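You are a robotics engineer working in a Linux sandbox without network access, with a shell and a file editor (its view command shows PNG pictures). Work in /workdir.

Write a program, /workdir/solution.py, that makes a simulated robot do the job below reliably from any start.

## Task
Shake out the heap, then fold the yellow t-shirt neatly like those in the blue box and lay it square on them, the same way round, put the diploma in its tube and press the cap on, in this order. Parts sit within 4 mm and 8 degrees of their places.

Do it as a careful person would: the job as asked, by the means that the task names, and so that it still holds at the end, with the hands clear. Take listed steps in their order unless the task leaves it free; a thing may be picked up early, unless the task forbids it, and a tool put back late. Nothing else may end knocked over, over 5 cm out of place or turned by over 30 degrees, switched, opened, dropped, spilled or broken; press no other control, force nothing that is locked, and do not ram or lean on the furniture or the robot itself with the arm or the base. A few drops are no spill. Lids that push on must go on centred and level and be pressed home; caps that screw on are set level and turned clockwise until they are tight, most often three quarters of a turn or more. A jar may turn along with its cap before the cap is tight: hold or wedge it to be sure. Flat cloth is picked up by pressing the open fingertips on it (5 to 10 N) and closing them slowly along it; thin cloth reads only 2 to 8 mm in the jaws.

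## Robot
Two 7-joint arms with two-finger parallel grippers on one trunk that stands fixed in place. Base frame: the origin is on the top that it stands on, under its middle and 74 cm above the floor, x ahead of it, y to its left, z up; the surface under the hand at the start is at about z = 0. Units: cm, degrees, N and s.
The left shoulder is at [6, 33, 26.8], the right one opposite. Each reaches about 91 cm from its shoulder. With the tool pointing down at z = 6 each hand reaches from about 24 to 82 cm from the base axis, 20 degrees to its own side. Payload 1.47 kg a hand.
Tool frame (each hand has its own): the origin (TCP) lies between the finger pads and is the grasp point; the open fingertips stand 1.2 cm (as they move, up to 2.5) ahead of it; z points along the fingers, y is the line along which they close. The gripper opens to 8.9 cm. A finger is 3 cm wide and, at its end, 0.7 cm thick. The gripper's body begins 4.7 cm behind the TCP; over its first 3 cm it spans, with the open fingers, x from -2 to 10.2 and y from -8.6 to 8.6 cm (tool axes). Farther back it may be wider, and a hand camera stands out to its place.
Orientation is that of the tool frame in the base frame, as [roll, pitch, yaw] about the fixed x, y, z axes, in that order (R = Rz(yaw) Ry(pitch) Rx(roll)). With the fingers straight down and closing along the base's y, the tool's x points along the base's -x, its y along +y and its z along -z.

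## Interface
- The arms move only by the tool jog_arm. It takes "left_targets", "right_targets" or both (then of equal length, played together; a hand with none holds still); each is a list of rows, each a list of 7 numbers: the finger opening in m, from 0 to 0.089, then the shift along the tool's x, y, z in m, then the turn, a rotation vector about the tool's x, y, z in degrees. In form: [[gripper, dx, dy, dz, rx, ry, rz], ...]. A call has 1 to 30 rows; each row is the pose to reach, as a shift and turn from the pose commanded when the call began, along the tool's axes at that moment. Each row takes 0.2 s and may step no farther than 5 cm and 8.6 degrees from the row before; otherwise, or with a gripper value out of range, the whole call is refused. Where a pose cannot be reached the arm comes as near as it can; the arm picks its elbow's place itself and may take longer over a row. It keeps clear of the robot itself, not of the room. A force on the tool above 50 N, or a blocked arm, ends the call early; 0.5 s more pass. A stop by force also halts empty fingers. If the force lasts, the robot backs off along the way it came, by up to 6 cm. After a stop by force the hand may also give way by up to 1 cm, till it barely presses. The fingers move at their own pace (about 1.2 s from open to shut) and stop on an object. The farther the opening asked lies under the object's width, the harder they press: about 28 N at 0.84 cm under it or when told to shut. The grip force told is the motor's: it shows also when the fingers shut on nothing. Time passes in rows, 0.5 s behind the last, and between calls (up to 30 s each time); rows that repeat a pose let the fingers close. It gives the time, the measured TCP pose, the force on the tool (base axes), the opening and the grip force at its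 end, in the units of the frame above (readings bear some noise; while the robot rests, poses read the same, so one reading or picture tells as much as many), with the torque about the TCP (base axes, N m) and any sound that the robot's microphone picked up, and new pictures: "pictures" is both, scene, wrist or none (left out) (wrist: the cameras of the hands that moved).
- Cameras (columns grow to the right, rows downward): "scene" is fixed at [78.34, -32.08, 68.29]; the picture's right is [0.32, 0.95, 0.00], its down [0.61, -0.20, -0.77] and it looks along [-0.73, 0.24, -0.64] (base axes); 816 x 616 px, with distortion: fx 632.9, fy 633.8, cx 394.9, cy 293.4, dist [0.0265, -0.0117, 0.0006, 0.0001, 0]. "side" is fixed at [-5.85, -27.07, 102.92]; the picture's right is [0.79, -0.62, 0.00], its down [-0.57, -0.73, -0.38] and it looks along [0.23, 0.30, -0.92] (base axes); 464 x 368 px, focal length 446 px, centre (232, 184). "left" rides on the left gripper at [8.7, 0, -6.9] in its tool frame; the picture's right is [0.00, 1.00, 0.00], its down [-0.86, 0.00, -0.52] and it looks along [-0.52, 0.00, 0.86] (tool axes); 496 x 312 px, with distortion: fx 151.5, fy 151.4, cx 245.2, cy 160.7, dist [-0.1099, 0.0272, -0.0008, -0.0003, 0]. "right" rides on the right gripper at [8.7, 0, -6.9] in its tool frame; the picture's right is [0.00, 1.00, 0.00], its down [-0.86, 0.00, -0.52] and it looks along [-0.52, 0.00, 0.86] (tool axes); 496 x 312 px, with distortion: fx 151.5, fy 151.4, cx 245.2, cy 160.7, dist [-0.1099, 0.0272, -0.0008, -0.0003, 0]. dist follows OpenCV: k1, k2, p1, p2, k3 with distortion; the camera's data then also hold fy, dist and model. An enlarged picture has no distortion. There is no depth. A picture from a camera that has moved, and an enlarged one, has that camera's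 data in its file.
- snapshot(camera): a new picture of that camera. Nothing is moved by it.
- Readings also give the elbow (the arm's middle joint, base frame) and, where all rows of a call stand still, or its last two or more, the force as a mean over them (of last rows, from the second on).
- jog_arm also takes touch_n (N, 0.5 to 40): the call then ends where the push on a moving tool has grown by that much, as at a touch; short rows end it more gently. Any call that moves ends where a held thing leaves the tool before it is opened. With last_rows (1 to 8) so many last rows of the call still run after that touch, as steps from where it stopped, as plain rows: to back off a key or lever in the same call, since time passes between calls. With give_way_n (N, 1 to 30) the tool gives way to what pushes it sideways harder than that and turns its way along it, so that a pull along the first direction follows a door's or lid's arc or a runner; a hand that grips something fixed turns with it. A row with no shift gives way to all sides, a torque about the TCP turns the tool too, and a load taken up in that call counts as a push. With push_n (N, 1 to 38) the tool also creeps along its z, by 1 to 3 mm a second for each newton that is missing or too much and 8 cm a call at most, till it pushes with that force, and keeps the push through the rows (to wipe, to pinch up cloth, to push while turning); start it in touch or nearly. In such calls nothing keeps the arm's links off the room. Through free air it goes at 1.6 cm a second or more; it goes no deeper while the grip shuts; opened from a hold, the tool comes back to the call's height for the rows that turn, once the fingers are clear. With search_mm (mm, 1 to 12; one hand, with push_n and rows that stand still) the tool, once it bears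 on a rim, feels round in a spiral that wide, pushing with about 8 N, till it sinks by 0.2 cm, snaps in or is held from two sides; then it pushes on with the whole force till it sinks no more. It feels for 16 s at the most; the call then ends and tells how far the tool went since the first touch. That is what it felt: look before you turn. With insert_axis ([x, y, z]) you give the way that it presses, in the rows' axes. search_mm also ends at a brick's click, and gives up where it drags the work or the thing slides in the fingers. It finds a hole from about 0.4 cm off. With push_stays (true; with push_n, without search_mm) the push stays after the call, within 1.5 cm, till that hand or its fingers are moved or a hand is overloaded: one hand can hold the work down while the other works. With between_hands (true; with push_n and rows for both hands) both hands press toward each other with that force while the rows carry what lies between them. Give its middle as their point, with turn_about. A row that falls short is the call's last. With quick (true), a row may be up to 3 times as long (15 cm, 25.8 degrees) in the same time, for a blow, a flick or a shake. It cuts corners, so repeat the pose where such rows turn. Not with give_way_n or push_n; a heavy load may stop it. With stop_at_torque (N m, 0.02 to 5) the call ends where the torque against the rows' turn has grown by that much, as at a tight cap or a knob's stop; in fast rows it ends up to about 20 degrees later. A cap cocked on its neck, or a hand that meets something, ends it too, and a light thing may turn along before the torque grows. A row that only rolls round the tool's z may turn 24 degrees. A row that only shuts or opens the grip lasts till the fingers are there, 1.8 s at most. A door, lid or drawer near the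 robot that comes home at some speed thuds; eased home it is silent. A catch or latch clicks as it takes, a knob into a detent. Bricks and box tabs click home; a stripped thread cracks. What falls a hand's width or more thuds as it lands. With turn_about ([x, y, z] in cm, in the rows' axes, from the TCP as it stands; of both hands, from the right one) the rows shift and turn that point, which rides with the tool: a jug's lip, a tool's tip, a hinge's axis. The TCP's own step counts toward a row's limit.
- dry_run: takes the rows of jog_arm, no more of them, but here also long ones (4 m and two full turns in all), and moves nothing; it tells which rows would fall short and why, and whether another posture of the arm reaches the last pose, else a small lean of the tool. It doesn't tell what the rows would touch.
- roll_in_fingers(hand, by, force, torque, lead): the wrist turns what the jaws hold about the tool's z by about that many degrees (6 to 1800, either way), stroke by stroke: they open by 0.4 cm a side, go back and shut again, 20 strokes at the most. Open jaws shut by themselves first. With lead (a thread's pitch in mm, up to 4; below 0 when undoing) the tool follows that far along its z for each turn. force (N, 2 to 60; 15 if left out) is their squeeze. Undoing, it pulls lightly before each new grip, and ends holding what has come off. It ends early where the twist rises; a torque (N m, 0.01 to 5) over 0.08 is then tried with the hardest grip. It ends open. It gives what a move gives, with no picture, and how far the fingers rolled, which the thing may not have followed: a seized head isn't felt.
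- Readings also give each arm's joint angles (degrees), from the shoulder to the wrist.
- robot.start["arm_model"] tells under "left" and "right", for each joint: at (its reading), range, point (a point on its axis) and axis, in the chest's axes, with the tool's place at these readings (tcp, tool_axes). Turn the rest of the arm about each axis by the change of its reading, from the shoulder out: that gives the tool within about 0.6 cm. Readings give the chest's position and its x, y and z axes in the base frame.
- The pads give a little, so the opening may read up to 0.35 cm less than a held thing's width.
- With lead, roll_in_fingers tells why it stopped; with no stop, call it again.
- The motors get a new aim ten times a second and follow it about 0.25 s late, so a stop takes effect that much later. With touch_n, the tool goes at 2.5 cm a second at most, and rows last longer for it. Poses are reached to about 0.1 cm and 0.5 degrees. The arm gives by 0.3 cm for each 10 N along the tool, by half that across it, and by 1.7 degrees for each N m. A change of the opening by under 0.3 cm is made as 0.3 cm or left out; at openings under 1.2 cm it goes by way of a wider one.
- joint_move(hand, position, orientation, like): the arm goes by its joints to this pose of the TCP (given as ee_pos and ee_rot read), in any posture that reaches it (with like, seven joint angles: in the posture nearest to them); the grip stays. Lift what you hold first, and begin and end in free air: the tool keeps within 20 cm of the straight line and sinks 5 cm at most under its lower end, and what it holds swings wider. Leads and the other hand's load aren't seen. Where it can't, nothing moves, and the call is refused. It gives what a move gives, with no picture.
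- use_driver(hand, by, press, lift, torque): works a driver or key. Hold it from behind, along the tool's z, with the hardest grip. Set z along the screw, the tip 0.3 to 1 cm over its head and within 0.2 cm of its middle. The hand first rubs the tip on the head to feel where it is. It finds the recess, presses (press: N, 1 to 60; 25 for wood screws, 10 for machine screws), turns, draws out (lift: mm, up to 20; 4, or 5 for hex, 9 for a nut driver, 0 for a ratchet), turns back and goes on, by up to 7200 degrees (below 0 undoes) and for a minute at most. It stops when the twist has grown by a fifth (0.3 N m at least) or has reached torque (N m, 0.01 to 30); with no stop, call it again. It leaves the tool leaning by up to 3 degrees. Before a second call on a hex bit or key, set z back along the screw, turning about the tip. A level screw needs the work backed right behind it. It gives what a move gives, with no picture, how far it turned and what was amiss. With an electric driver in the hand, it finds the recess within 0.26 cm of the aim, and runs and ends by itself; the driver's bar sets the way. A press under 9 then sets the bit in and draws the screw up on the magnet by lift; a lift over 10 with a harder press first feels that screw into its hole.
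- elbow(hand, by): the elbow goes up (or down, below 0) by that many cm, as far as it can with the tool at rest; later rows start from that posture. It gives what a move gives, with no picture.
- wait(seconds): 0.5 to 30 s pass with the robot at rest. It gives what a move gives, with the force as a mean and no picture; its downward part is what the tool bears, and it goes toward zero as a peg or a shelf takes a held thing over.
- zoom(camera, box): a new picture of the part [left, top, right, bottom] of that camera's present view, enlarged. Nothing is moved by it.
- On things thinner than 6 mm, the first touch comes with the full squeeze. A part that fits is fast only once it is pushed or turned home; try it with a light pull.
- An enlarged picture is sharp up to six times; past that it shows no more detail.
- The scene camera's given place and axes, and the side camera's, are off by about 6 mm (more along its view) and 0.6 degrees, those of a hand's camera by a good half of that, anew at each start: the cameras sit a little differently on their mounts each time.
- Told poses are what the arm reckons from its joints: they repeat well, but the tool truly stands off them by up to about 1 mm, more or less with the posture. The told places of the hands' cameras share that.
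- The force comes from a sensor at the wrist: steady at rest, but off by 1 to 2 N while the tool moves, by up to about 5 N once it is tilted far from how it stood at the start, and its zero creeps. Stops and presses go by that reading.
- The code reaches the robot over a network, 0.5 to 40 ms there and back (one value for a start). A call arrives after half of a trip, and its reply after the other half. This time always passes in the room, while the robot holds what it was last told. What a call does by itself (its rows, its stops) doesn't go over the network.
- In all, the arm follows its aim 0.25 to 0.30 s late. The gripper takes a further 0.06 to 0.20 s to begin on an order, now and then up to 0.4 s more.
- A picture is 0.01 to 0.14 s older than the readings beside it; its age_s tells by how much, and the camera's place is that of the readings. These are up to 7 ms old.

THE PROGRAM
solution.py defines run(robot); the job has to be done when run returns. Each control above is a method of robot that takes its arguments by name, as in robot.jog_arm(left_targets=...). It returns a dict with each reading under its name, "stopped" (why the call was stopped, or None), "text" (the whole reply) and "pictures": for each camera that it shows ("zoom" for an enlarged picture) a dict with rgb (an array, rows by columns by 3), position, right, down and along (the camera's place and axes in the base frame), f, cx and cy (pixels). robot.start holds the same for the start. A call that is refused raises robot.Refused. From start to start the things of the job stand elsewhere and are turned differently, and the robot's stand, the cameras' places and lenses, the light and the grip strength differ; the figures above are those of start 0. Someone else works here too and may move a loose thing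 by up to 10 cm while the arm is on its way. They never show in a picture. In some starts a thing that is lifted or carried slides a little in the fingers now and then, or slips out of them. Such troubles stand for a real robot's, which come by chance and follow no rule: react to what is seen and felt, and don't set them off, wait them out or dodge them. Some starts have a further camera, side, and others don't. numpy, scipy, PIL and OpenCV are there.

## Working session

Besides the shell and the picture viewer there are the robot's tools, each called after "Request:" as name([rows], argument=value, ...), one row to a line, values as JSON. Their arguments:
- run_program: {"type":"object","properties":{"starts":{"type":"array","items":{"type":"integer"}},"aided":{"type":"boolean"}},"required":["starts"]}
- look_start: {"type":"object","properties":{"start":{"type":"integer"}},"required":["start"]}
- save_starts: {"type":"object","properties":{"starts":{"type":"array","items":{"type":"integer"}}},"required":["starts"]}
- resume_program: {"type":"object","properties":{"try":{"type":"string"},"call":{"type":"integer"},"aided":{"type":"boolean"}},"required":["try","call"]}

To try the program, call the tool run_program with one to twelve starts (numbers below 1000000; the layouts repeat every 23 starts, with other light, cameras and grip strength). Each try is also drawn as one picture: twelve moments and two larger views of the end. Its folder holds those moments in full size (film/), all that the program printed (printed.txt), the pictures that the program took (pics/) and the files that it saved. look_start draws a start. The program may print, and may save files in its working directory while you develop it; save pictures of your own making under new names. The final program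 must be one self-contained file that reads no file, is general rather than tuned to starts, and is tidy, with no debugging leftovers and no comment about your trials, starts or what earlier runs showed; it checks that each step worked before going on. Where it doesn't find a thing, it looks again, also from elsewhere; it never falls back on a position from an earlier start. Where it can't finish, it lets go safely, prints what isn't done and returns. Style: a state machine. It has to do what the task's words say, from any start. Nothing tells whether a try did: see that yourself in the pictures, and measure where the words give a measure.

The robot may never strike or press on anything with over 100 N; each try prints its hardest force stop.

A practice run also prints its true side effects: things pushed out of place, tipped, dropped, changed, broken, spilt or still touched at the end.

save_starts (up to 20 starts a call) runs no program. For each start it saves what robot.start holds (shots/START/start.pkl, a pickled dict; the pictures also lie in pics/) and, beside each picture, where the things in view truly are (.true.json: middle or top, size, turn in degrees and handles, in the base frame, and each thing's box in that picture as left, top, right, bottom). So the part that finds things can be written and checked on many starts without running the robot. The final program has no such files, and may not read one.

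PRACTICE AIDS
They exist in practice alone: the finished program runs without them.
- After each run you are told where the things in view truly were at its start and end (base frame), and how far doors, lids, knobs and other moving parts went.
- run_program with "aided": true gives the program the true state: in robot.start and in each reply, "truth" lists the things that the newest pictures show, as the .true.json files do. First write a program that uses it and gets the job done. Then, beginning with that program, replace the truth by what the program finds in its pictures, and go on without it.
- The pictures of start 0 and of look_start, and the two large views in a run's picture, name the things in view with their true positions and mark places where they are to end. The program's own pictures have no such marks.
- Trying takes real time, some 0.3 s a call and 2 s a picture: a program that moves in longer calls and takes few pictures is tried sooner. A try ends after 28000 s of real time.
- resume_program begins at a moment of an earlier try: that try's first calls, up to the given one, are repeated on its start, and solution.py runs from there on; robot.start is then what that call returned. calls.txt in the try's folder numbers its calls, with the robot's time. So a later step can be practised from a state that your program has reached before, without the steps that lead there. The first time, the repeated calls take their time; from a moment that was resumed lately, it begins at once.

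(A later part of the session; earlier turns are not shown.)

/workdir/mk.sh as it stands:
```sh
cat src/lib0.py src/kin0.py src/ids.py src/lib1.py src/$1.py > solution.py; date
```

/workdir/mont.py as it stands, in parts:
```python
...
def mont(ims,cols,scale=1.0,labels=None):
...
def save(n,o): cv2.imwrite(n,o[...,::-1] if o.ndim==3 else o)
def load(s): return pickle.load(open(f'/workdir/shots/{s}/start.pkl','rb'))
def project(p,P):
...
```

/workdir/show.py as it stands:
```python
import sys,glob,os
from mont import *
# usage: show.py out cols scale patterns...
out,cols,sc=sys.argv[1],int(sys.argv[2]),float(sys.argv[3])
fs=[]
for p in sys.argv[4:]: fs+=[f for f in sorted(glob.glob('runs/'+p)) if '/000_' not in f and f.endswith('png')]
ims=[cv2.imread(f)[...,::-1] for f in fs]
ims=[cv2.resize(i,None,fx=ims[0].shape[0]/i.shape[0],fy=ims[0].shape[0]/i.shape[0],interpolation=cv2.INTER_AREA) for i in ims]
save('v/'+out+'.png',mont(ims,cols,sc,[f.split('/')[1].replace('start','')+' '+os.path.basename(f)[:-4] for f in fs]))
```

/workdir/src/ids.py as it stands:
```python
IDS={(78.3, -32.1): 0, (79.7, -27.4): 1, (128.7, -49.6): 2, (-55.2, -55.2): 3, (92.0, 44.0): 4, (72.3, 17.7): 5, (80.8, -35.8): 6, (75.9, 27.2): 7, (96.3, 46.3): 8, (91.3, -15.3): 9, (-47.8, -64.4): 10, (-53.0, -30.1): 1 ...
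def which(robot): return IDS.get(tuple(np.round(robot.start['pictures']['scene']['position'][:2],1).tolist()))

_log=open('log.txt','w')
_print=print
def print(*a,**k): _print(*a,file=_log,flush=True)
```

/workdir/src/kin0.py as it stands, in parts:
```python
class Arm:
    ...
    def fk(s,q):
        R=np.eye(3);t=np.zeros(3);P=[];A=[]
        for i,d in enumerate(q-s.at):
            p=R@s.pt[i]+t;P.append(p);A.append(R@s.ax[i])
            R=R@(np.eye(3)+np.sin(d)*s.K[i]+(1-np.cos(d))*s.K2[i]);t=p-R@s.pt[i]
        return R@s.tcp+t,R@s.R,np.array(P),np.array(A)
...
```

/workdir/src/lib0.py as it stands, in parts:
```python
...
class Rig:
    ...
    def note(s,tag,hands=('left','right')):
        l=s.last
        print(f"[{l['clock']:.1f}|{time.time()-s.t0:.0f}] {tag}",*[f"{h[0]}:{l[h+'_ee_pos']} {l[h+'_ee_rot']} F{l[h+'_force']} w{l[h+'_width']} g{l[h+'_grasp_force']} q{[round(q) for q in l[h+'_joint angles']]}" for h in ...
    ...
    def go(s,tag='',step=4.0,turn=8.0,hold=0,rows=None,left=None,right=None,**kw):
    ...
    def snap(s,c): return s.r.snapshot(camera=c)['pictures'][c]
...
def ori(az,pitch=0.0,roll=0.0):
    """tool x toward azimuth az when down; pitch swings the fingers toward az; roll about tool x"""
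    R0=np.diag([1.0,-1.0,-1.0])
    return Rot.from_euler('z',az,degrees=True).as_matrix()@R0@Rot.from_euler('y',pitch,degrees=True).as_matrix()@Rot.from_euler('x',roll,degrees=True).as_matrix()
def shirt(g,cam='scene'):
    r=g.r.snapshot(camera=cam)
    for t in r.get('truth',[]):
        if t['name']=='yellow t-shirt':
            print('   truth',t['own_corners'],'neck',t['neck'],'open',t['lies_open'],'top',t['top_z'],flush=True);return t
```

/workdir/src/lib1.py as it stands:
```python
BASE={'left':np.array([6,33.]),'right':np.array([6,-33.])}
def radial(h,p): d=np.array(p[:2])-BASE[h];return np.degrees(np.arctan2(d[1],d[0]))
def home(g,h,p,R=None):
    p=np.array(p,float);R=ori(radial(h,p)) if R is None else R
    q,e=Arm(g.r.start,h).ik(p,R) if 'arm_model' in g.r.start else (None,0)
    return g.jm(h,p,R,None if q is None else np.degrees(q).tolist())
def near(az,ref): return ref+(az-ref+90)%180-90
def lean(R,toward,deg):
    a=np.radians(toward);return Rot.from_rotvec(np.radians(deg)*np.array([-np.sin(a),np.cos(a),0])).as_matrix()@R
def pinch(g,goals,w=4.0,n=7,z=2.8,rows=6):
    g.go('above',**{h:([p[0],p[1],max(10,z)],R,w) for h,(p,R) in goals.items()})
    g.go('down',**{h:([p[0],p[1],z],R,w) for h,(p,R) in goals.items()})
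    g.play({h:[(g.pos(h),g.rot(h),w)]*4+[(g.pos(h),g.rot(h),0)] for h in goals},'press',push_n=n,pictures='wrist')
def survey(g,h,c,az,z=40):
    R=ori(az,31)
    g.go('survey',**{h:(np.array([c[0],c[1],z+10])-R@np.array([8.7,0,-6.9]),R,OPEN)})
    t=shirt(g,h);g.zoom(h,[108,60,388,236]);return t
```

View /workdir/v/m0.png

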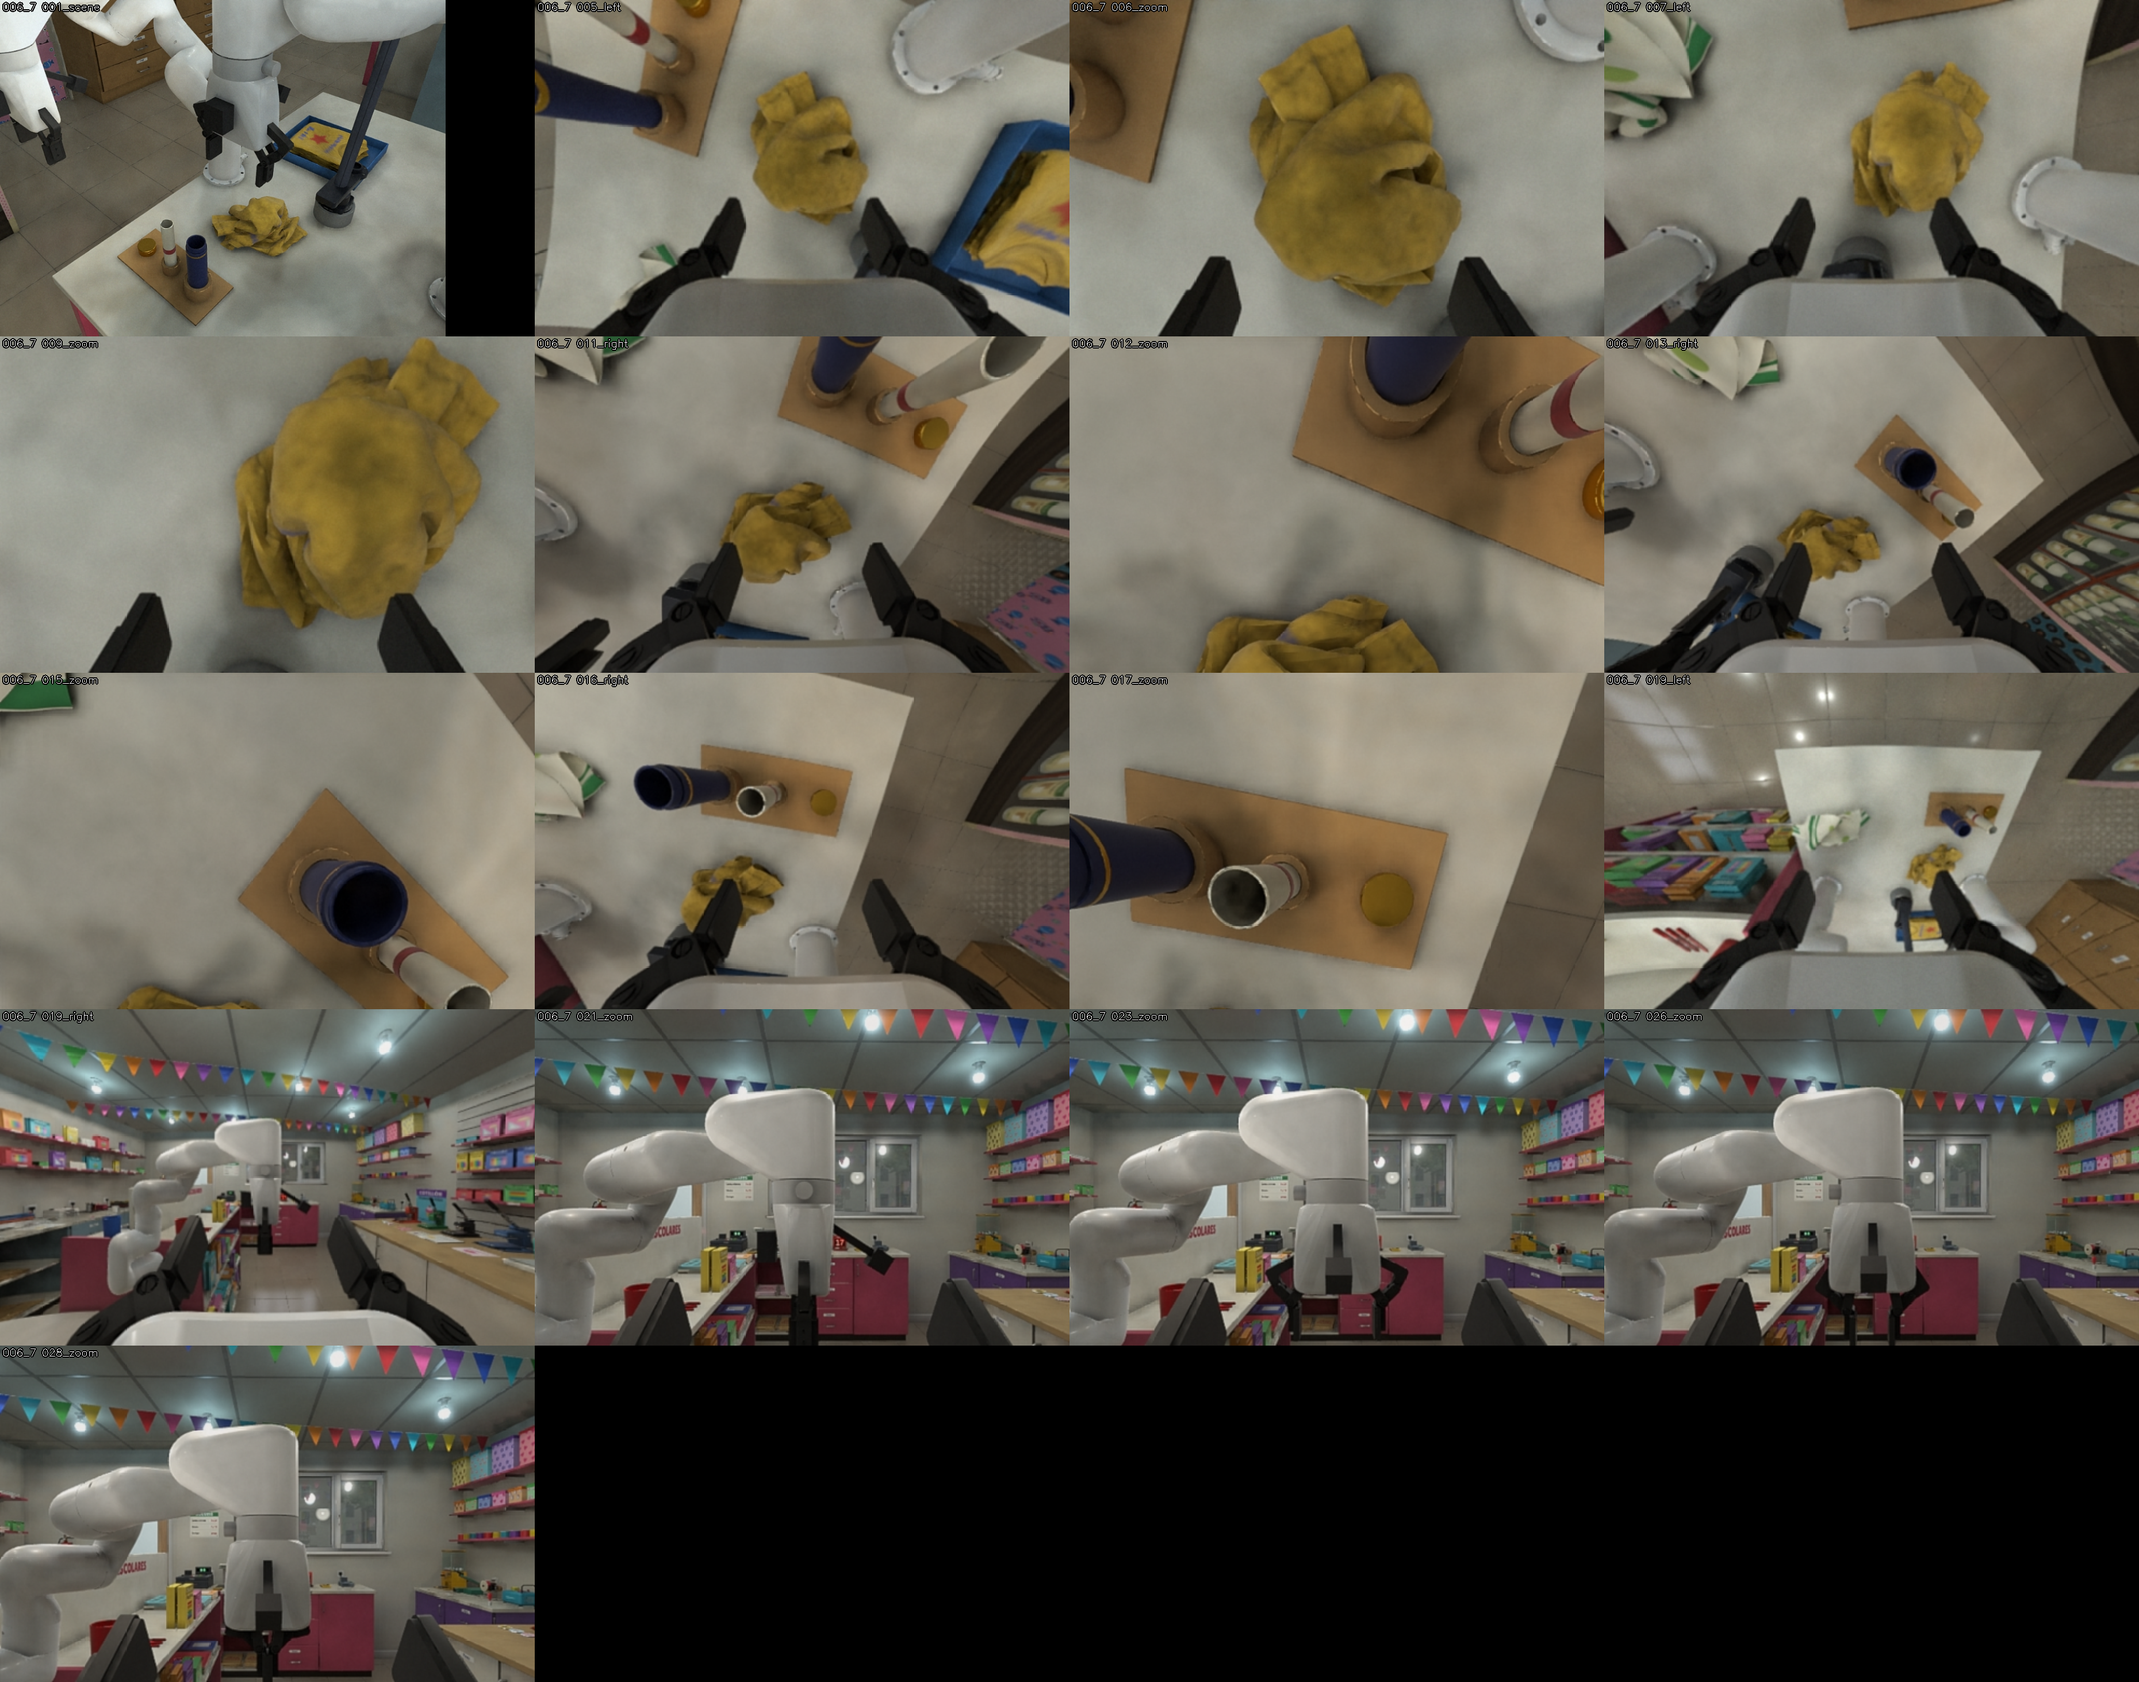

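View /workdir/v/m1.png

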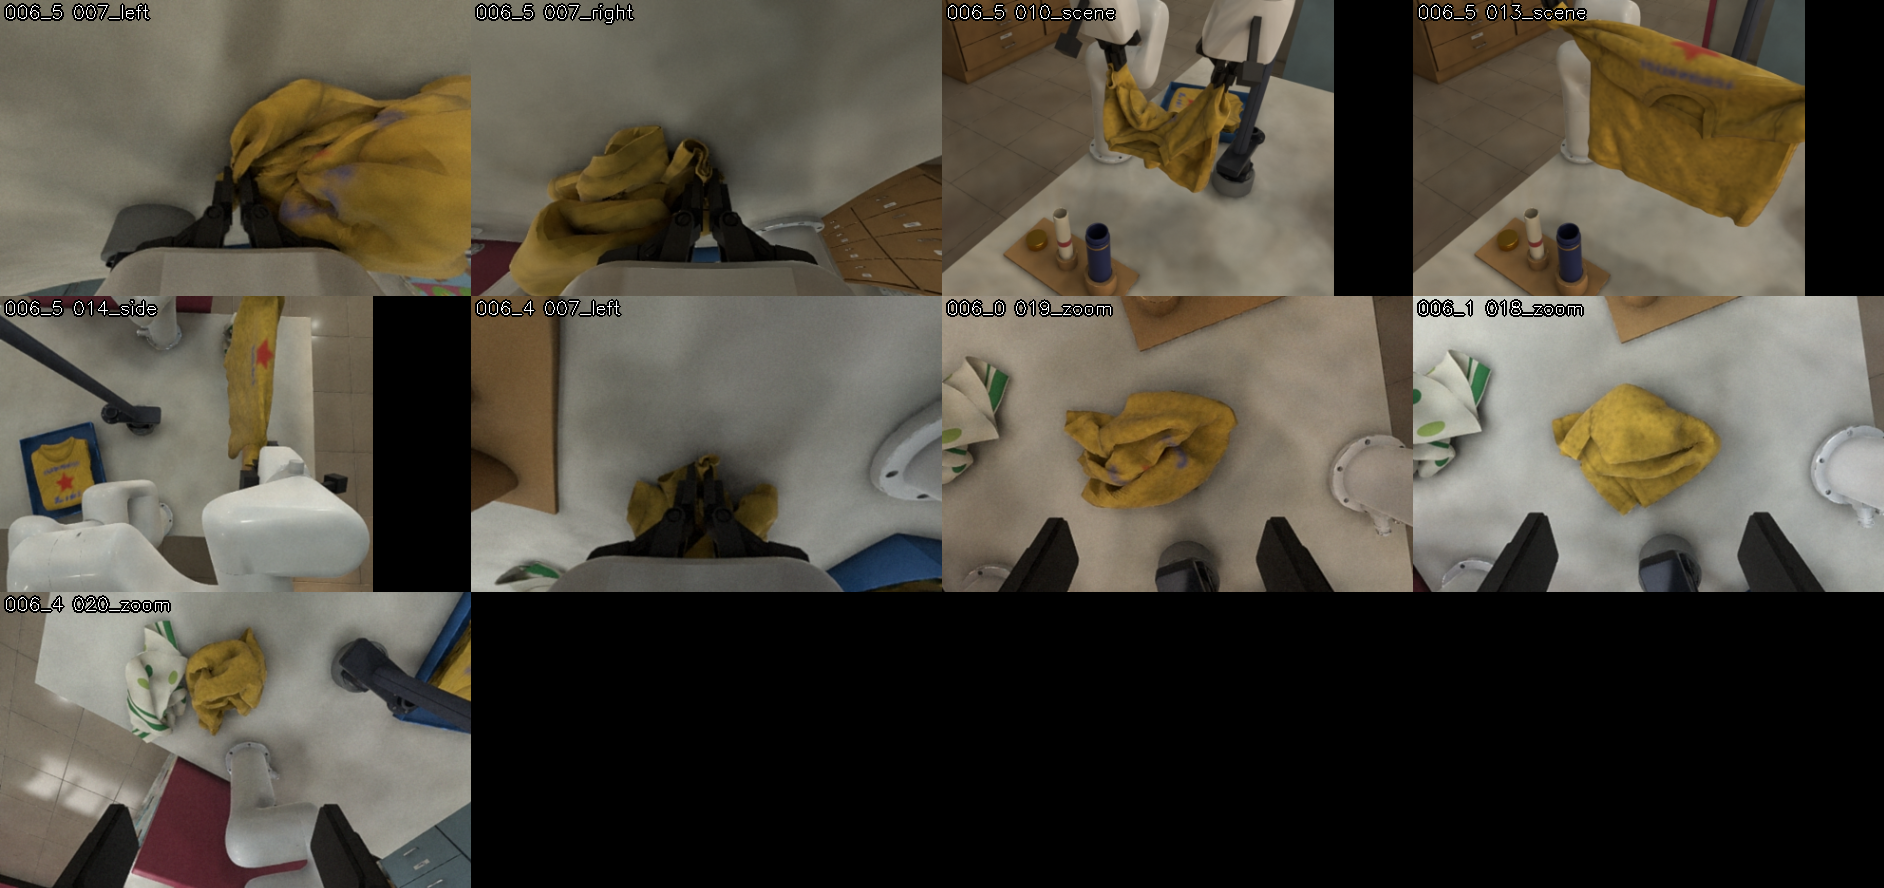

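```bash
cd /workdir; cat > src/e4.py <<'E'
def run(robot):
    g=Rig(robot)
    print(robot.start.keys())
    g.go('lower',left=([30,21,30],),right=([30,-15.5,30],))
    g.go('lay',left=([17,19,5],lean(ori(0),-60,10)),right=([17,-17,5],lean(ori(0),60,10)),step=3)
    g.go('open',left=(None,None,4),right=(None,None,4))
    g.go('up',left=([30,12,26],ori(0,15)),right=([30,-14,26],ori(0,15)))
    t=shirt(g,'left');g.snap('right')
    a,b=np.array(t['own_corners'][0]),np.array(t['own_corners'][1])
    if a[1]<b[1]:a,b=b,a
    pinch(g,{'left':(a+[-1.5,-1.5,0],lean(ori(-160),180,0)),'right':(b+[-1.5,1.5,0],lean(ori(160),180,0))},z=3.2)
    g.go('lift',left=([26,15,46],),right=([26,-10,46],))
    g.go('stretch',left=([26,19,46],),right=([26,-14,46],),touch_n=2,step=1)
    shirt(g);g.snap('side')
    g.note('end')
E
sh mk.sh e4
```

```text
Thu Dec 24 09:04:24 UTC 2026
```

Request:
resume_program(try="runs/006_start5", call=12, aided=true)

```text
start 5: the program ran to its end; ended at 39 s after 13 calls; force stops 0; side effects: none; picture: runs/007_start5/film.png
truly, at the start (base frame, cm): yellow t-shirt middle [17.8, -11.0, 3.2], its own corners (two of the hem, then the upper outer ends) [[9.9, -11.5, 0.2], [17.1, -10.6, 0.1], [22.7, -20.8, 0.1], [12.3, -3.3, 0.1]], the middle of its top edge [26.2, -13.2, 0.5], 20% lying open; rolled diploma middle [41.0, -18.4, 8.0], turned 0.0 degrees; gold tube cap middle [41.0, -26.9, 1.6], turned 0.0 degrees; blue diploma tube middle [41.0, -9.9, 8.5], turned 0.0 degrees; diploma board middle [41.0, -17.9, 2.3], turned 0.0 degrees
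truly, at the end (base frame, cm): yellow t-shirt middle [33.4, 3.8, 1.9], its own corners (two of the hem, then the upper outer ends) [[26.4, 17.5, 0.2], [26.8, -9.3, 0.4], [37.1, -16.9, 0.9], [37.2, 21.6, 1.5]], the middle of its top edge [34.7, 4.1, 0.2], 37% lying open; rolled diploma middle [41.0, -18.4, 8.0], turned 0.0 degrees; gold tube cap middle [41.0, -26.9, 1.6], turned 0.0 degrees; blue diploma tube middle [41.0, -9.9, 8.5], turned 0.0 degrees; tea towel middle [34.2, 29.2, 2.5], its own corners [[36.4, 26.7, 0.2], [31.9, 42.9, 0.0], [39.8, 34.8, 0.9], [38.8, 15.0, 0.1]], 17% lying open; diploma board middle [41.0, -17.9, 2.3], turned 0.0 degrees; red pen pot middle [10.0, 55.1, 35.0], turned -90.0 degrees
```

```bash
cd /workdir; ls runs; cat runs/007*/log.txt | cut -c1-330; python3 show.py m0 3 1 '007*/pics/*'
```

```text
003_start9
004_start4
005_start0
005_start4
005_start5
005_start7
006_start0
006_start1
006_start4
006_start5
006_start7
007_start5
dict_keys(['stopped', 'text', 'clock', 'left_ee_pos', 'left_ee_rot', 'left_force', 'left_torque', 'left_width', 'left_grasp_force', 'left_joint angles', 'left_elbow', 'right_ee_pos', 'right_ee_rot', 'right_force', 'right_torque', 'right_width', 'right_grasp_force', 'right_joint angles', 'right_elbow', 'chest position', 'chest ax
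[27.2|11] lower l:[31.27, 18.1, 47.98] [160.3, 1.2, -0.7] F[0.2, -2.1, -0.6] w0.53 g20.9 q[31, -35, -10, 109, 13, 99, 25] r:[29.98, -18.74, 48.33] [-160.1, 0.0, 0.3] F[0.4, 1.6, -0.3] w0.4 g20.6 q[11, -37, 1, 110, 20, 102, 16] stopped in row 2 (left hand): the arm was blocked (upper arm on something outside); the commanded pose 
[28.3|19] lay l:[30.51, 17.66, 44.6] [162.6, 2.2, -0.8] F[0.3, -0.6, 4.7] w0.53 g21.0 q[31, -37, -8, 116, 12, 96, 25] r:[29.13, -18.6, 45.44] [-162.0, 1.0, 0.2] F[0.5, 1.6, -0.9] w0.4 g21.0 q[10, -40, 2, 116, 20, 100, 16] stopped in row 3 (left hand): the arm was blocked (upper arm on something outside); the commanded pose is no
[30.1|34] open l:[30.63, 17.77, 45.17] [162.1, 1.8, -0.6] F[0.4, -0.4, -0.2] w4.0 g0.0 q[30, -37, -8, 115, 12, 96, 25] r:[29.16, -18.61, 45.61] [-161.9, 0.7, 0.2] F[0.2, -0.1, 0.1] w4.05 g0.0 q[10, -40, 2, 116, 20, 100, 16] 
[31.0|39] up l:[30.68, 16.99, 43.2] [164.1, 1.6, -0.9] F[0.4, -0.5, -0.3] w4.0 g0.0 q[30, -37, -6, 118, 11, 93, 26] r:[29.29, -18.25, 43.99] [-163.2, -0.2, 0.3] F[0.2, -0.3, -0.2] w4.0 g0.0 q[10, -41, 4, 119, 19, 97, 16] stopped in row 2 (left hand): the arm was blocked (upper arm on something outside); the commanded pose is now
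   truth [[26.4, 17.5, 0.2], [26.8, -9.3, 0.4], [37.1, -16.9, 0.9], [37.2, 21.6, 1.5]] neck [34.7, 4.1, 0.2] open 0.37 top 6.7
[32.0|47] above l:[30.55, 16.95, 42.05] [164.4, 1.5, -5.0] F[0.4, -0.3, -0.1] w4.0 g0.1 q[31, -37, -7, 120, 11, 93, 22] r:[29.08, -17.92, 43.02] [-163.7, -0.6, 5.1] F[0.6, 0.1, -1.7] w4.0 g0.1 q[12, -41, 4, 120, 18, 97, 12] stopped in row 3 (left hand): the arm was blocked; the commanded pose is now the measured one
[33.0|48] down l:[30.56, 16.92, 40.65] [164.6, 1.1, -10.1] F[0.4, -0.4, -0.2] w4.0 g0.1 q[32, -37, -8, 122, 10, 92, 17] r:[29.02, -17.62, 41.78] [-163.7, -1.5, 9.9] F[0.3, 0.3, 0.0] w4.0 g0.0 q[13, -41, 3, 123, 18, 95, 8] stopped in row 3 (left hand): the arm was blocked; the commanded pose is now the measured one
[35.4|52] press l:[30.52, 16.39, 38.98] [164.7, 1.7, -10.2] F[0.3, -0.4, 0.0] w0.0 g16.1 q[32, -37, -7, 125, 11, 89, 17] r:[28.98, -17.16, 40.2] [-163.6, -1.4, 9.9] F[0.1, 0.1, 0.0] w0.0 g16.3 q[13, -42, 4, 126, 19, 93, 8] 
[36.3|53] lift l:[30.2, 16.3, 39.35] [164.8, 2.0, -10.2] F[0.3, -0.4, -0.1] w0.0 g16.5 q[32, -37, -7, 124, 11, 90, 17] r:[28.75, -16.61, 40.75] [-163.6, -1.6, 10.0] F[0.1, 0.0, 0.1] w0.0 g16.2 q[14, -42, 5, 125, 19, 93, 9] stopped in row 2 (left hand): the arm was blocked (upper arm on something outside); the commanded pose is n
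[38.6|56] stretch l:[30.49, 15.99, 40.19] [165.3, 3.0, -10.4] F[0.2, -0.3, -0.3] w0.0 g16.5 q[32, -35, -6, 121, 11, 92, 18] r:[28.28, -16.16, 41.77] [-163.7, -1.5, 9.9] F[0.2, 0.0, 0.0] w0.0 g16.0 q[14, -42, 5, 123, 20, 94, 10] stopped in row 3 (left hand): the arm was blocked (upper arm on something outside); the commanded pose
   truth [[26.4, 17.5, 0.2], [26.8, -9.3, 0.4], [37.1, -16.9, 0.9], [37.2, 21.6, 1.5]] neck [34.7, 4.1, 0.2] open 0.37 top 6.7
[38.6|59] end l:[30.49, 15.99, 40.19] [165.3, 3.0, -10.4] F[0.2, -0.3, -0.3] w0.0 g16.5 q[32, -35, -6, 121, 11, 92, 18] r:[28.28, -16.16, 41.77] [-163.7, -1.5, 9.9] F[0.2, 0.0, 0.0] w0.0 g16.0 q[14, -42, 5, 123, 20, 94, 10] stopped in row 3 (left hand): the arm was blocked (upper arm on something outside); the commanded pose is 
```

View /workdir/v/m0.png

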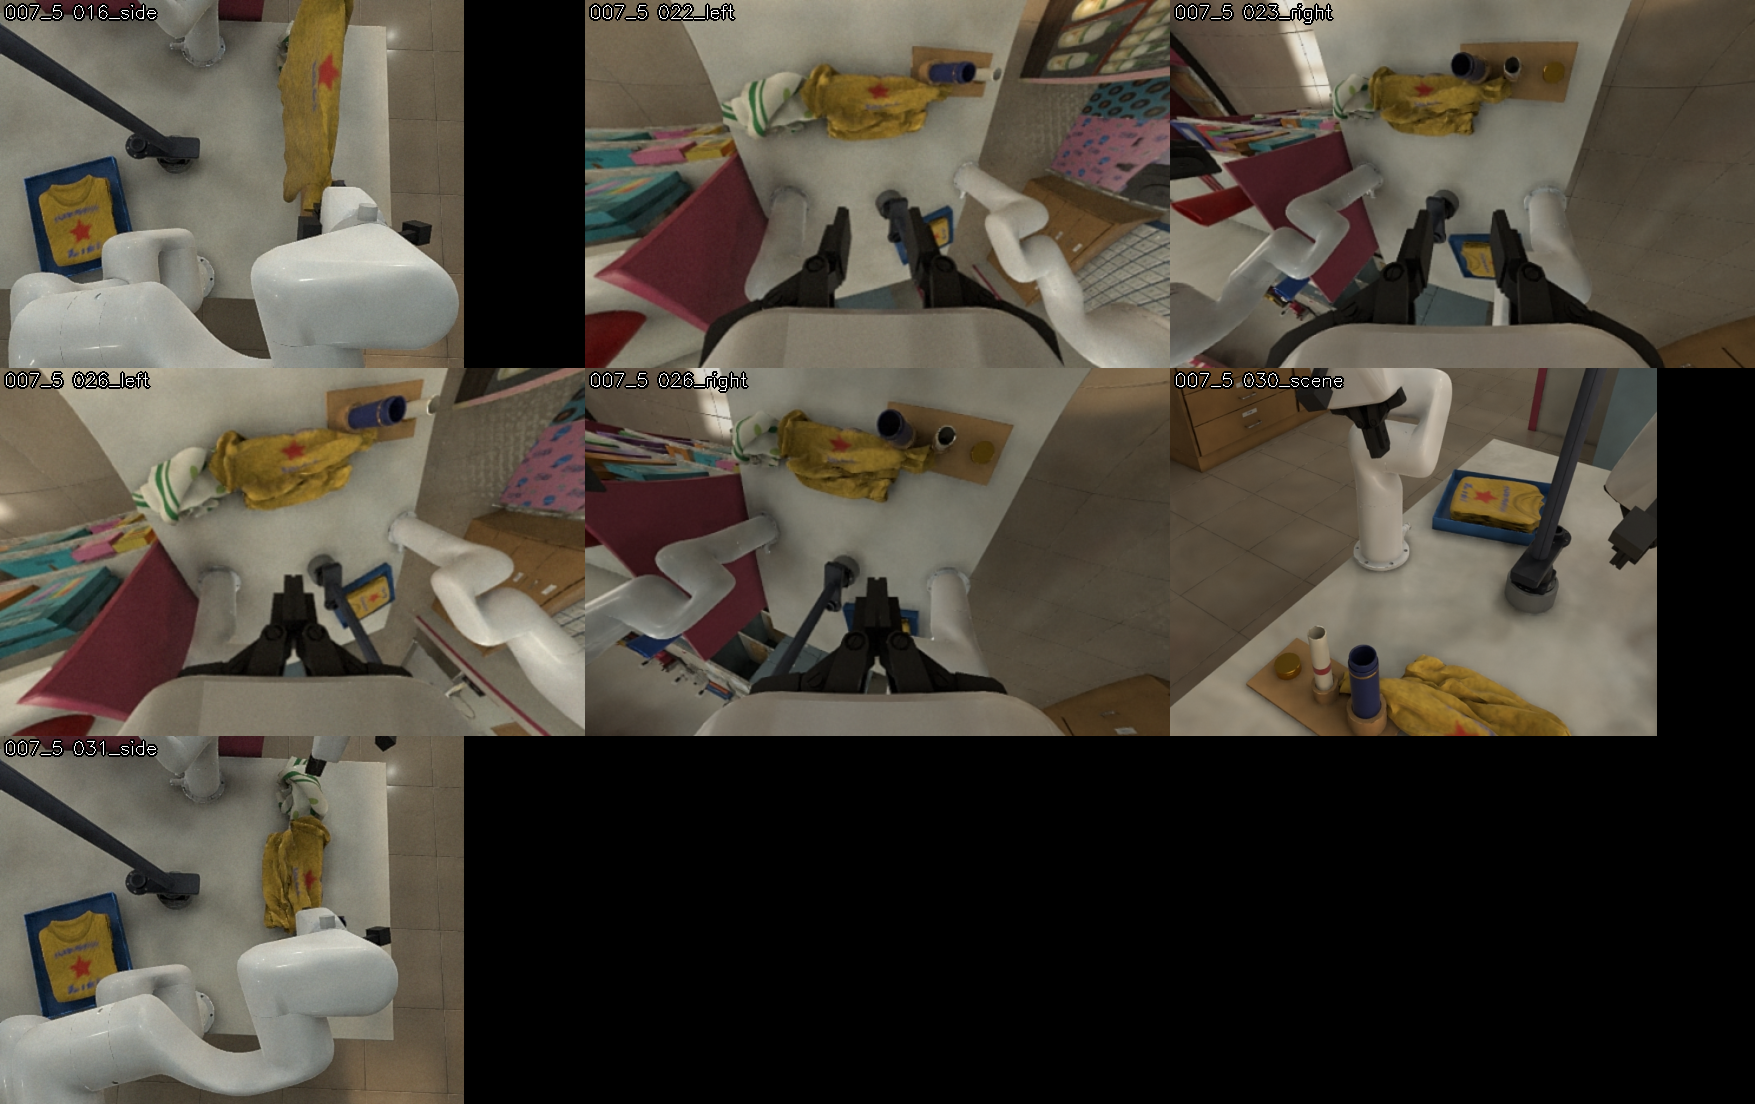

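```bash
cd /workdir; cat > t.py <<'E'
from mont import *
exec(open('src/lib0.py').read());exec(open('src/kin0.py').read())
def frames(a,q):
    R=np.eye(3);t=np.zeros(3);F=[]
    for i,d in enumerate(q-a.at):
        p=R@a.pt[i]+t
        R=R@(np.eye(3)+np.sin(d)*a.K[i]+(1-np.cos(d))*a.K2[i]);t=p-R@a.pt[i];F.append((R,t))
    return F
S=[(0,0,0,0,5.2),(1,0,6.5,0,5.2),(1,0,7,6,4.6),(1,0,4,12,5),(1,0,0,16,5),(2,0,0,22,4.8),(2,5.2,0,29.3,4.8),(3,5.2,-5.5,29.3,4.6),(3,1,-6,35,4),(3,-2.5,-3,41,4.4),(3,-2.5,0,46,4.4),(4,-2.5,0,51,4.4),(4,-2.5,3,57,4),(4,-2.5,4.5,63.5,3.8),(5,-2.5,-1,63.5,4),(5,-10.1,0,64.5,4.2),(5,-10.1,0,70,4)]
def spheres(a,q):
    F0=frames(a,np.zeros(7));F=frames(a,q);o=[]
    for j,x,y,z,r in S:
        p=a.pt[0]+[x,y,z];R0,t0=F0[j];R,t=F[j];o.append((R@(R0.T@(p-t0))+t,r))
    tcp,R,_,_=a.fk(q)
    for x,y,z,r in[(0,2.2,-7,2.8),(0,-2.2,-7,2.8),(0,1.2,-11.5,3.4),(0,-1.2,-11.5,3.4),(8.7,0,-7.3,2),(5.5,0,-10,1.5),(-3.8,0,-9,2.2),(0,0,1,1.5)]: o.append((tcp+R@[x,y,z],r))
    return o
ims=[]
for s,c in((2,'scene'),(21,'scene'),(8,'scene'),(11,'scene')):
    d=load(s);p=d['pictures'][c];im=p['rgb'].copy()
    for h in('left','right'):
        a=Arm(d,h)
        for P,r in spheres(a,a.at):
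            z=(P-p['position'])@p['along']
            if z>10:cv2.circle(im,tuple(project(p,P).astype(int).tolist()),int(r*p['f']/z),(255,0,0),1)
    for L in([[22,43,0],[22,43,30],[-50,43,30]],[[-13,45,30],[-13,45,50],[-13,80,50]]):
        L=np.array(L,float);L=np.concatenate([np.linspace(L[i],L[i+1],10) for i in range(2)])
        cv2.polylines(im,[project(p,L).astype(np.int32)],False,(0,255,0),1)
    ims.append(im)
save('v/m0.png',mont(ims,2))
E
python3 t.py
```

```text
(no output)
```

View /workdir/v/m0.png

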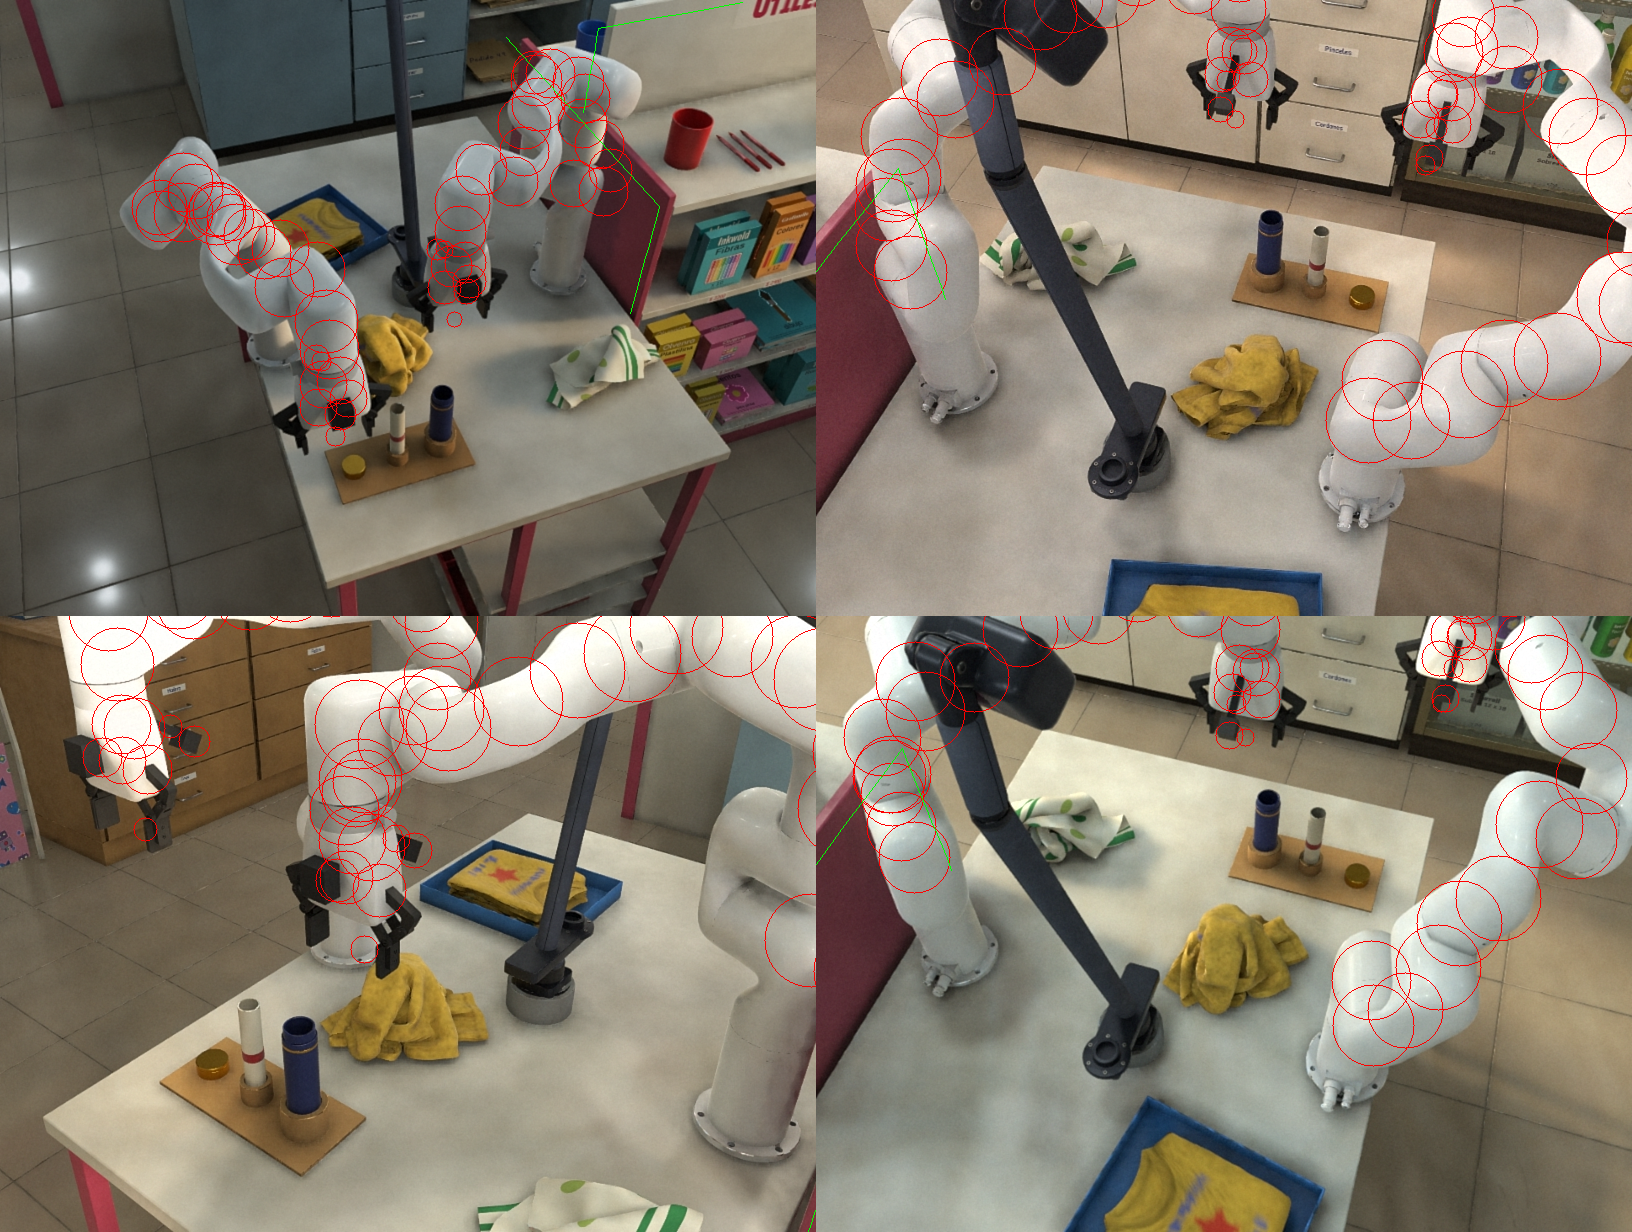

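```bash
cd /workdir; python3 - <<'E'
s=open('t.py').read()
i=s.index('S=[');j=s.index('\n',i)
s=s[:i]+"S=[(0,0,0,0,5.5),(1,0,8,0,5.5),(1,0,8,7,5),(1,0,5,13,5),(1,0,0,16,5),(2,0,-1,22,5),(2,5.2,-7,29.3,5),(3,5.2,1,29.3,5.2),(3,0,0,35,5),(3,-2.5,0,41,4.6),(3,-2.5,0,46,4.6),(4,-2.5,-1,51,4.6),(4,-2.5,-6,57,4),(4,-2.5,-6,63.5,4),(5,-2.5,0,63.5,4),(5,-10.1,0,63.5,4.5),(5,-10.1,0,70,4.2)]"+s[j:]
s=s.replace("[x,y,z];R0","[x,y*a.sg,z];R0").replace(",(8,'scene'),(11,'scene')","").replace("(21,'scene')","(15,'scene')")
s+='''
a=Arm(load(0),'left')
for q in([31,-35,-10],[44,-37,1],[31,-37,-8],[32,-35,-6],[43,-35,2],[44,-33,2],[43,-37,0],[32,-27,0]):
    print(q,spheres(a,np.radians(q+[100,0,0,0]))[6][0].round(1))
'''
open('t.py','w').write(s)
E
python3 t.py
```

```text
[31, -35, -10] [-1.7 46.8 53. ]
[44, -37, 1] [ 1.1 47.3 53.4]
[31, -37, -8] [-2.3 47.  52.7]
[32, -35, -6] [-1.2 46.4 53.3]
[43, -35, 2] [ 1.6 46.5 53.9]
[44, -33, 2] [ 2.5 45.9 54.3]
[43, -37, 0] [ 0.9 47.4 53.3]
[32, -27, 0] [ 2.3 43.6 55.3]
```

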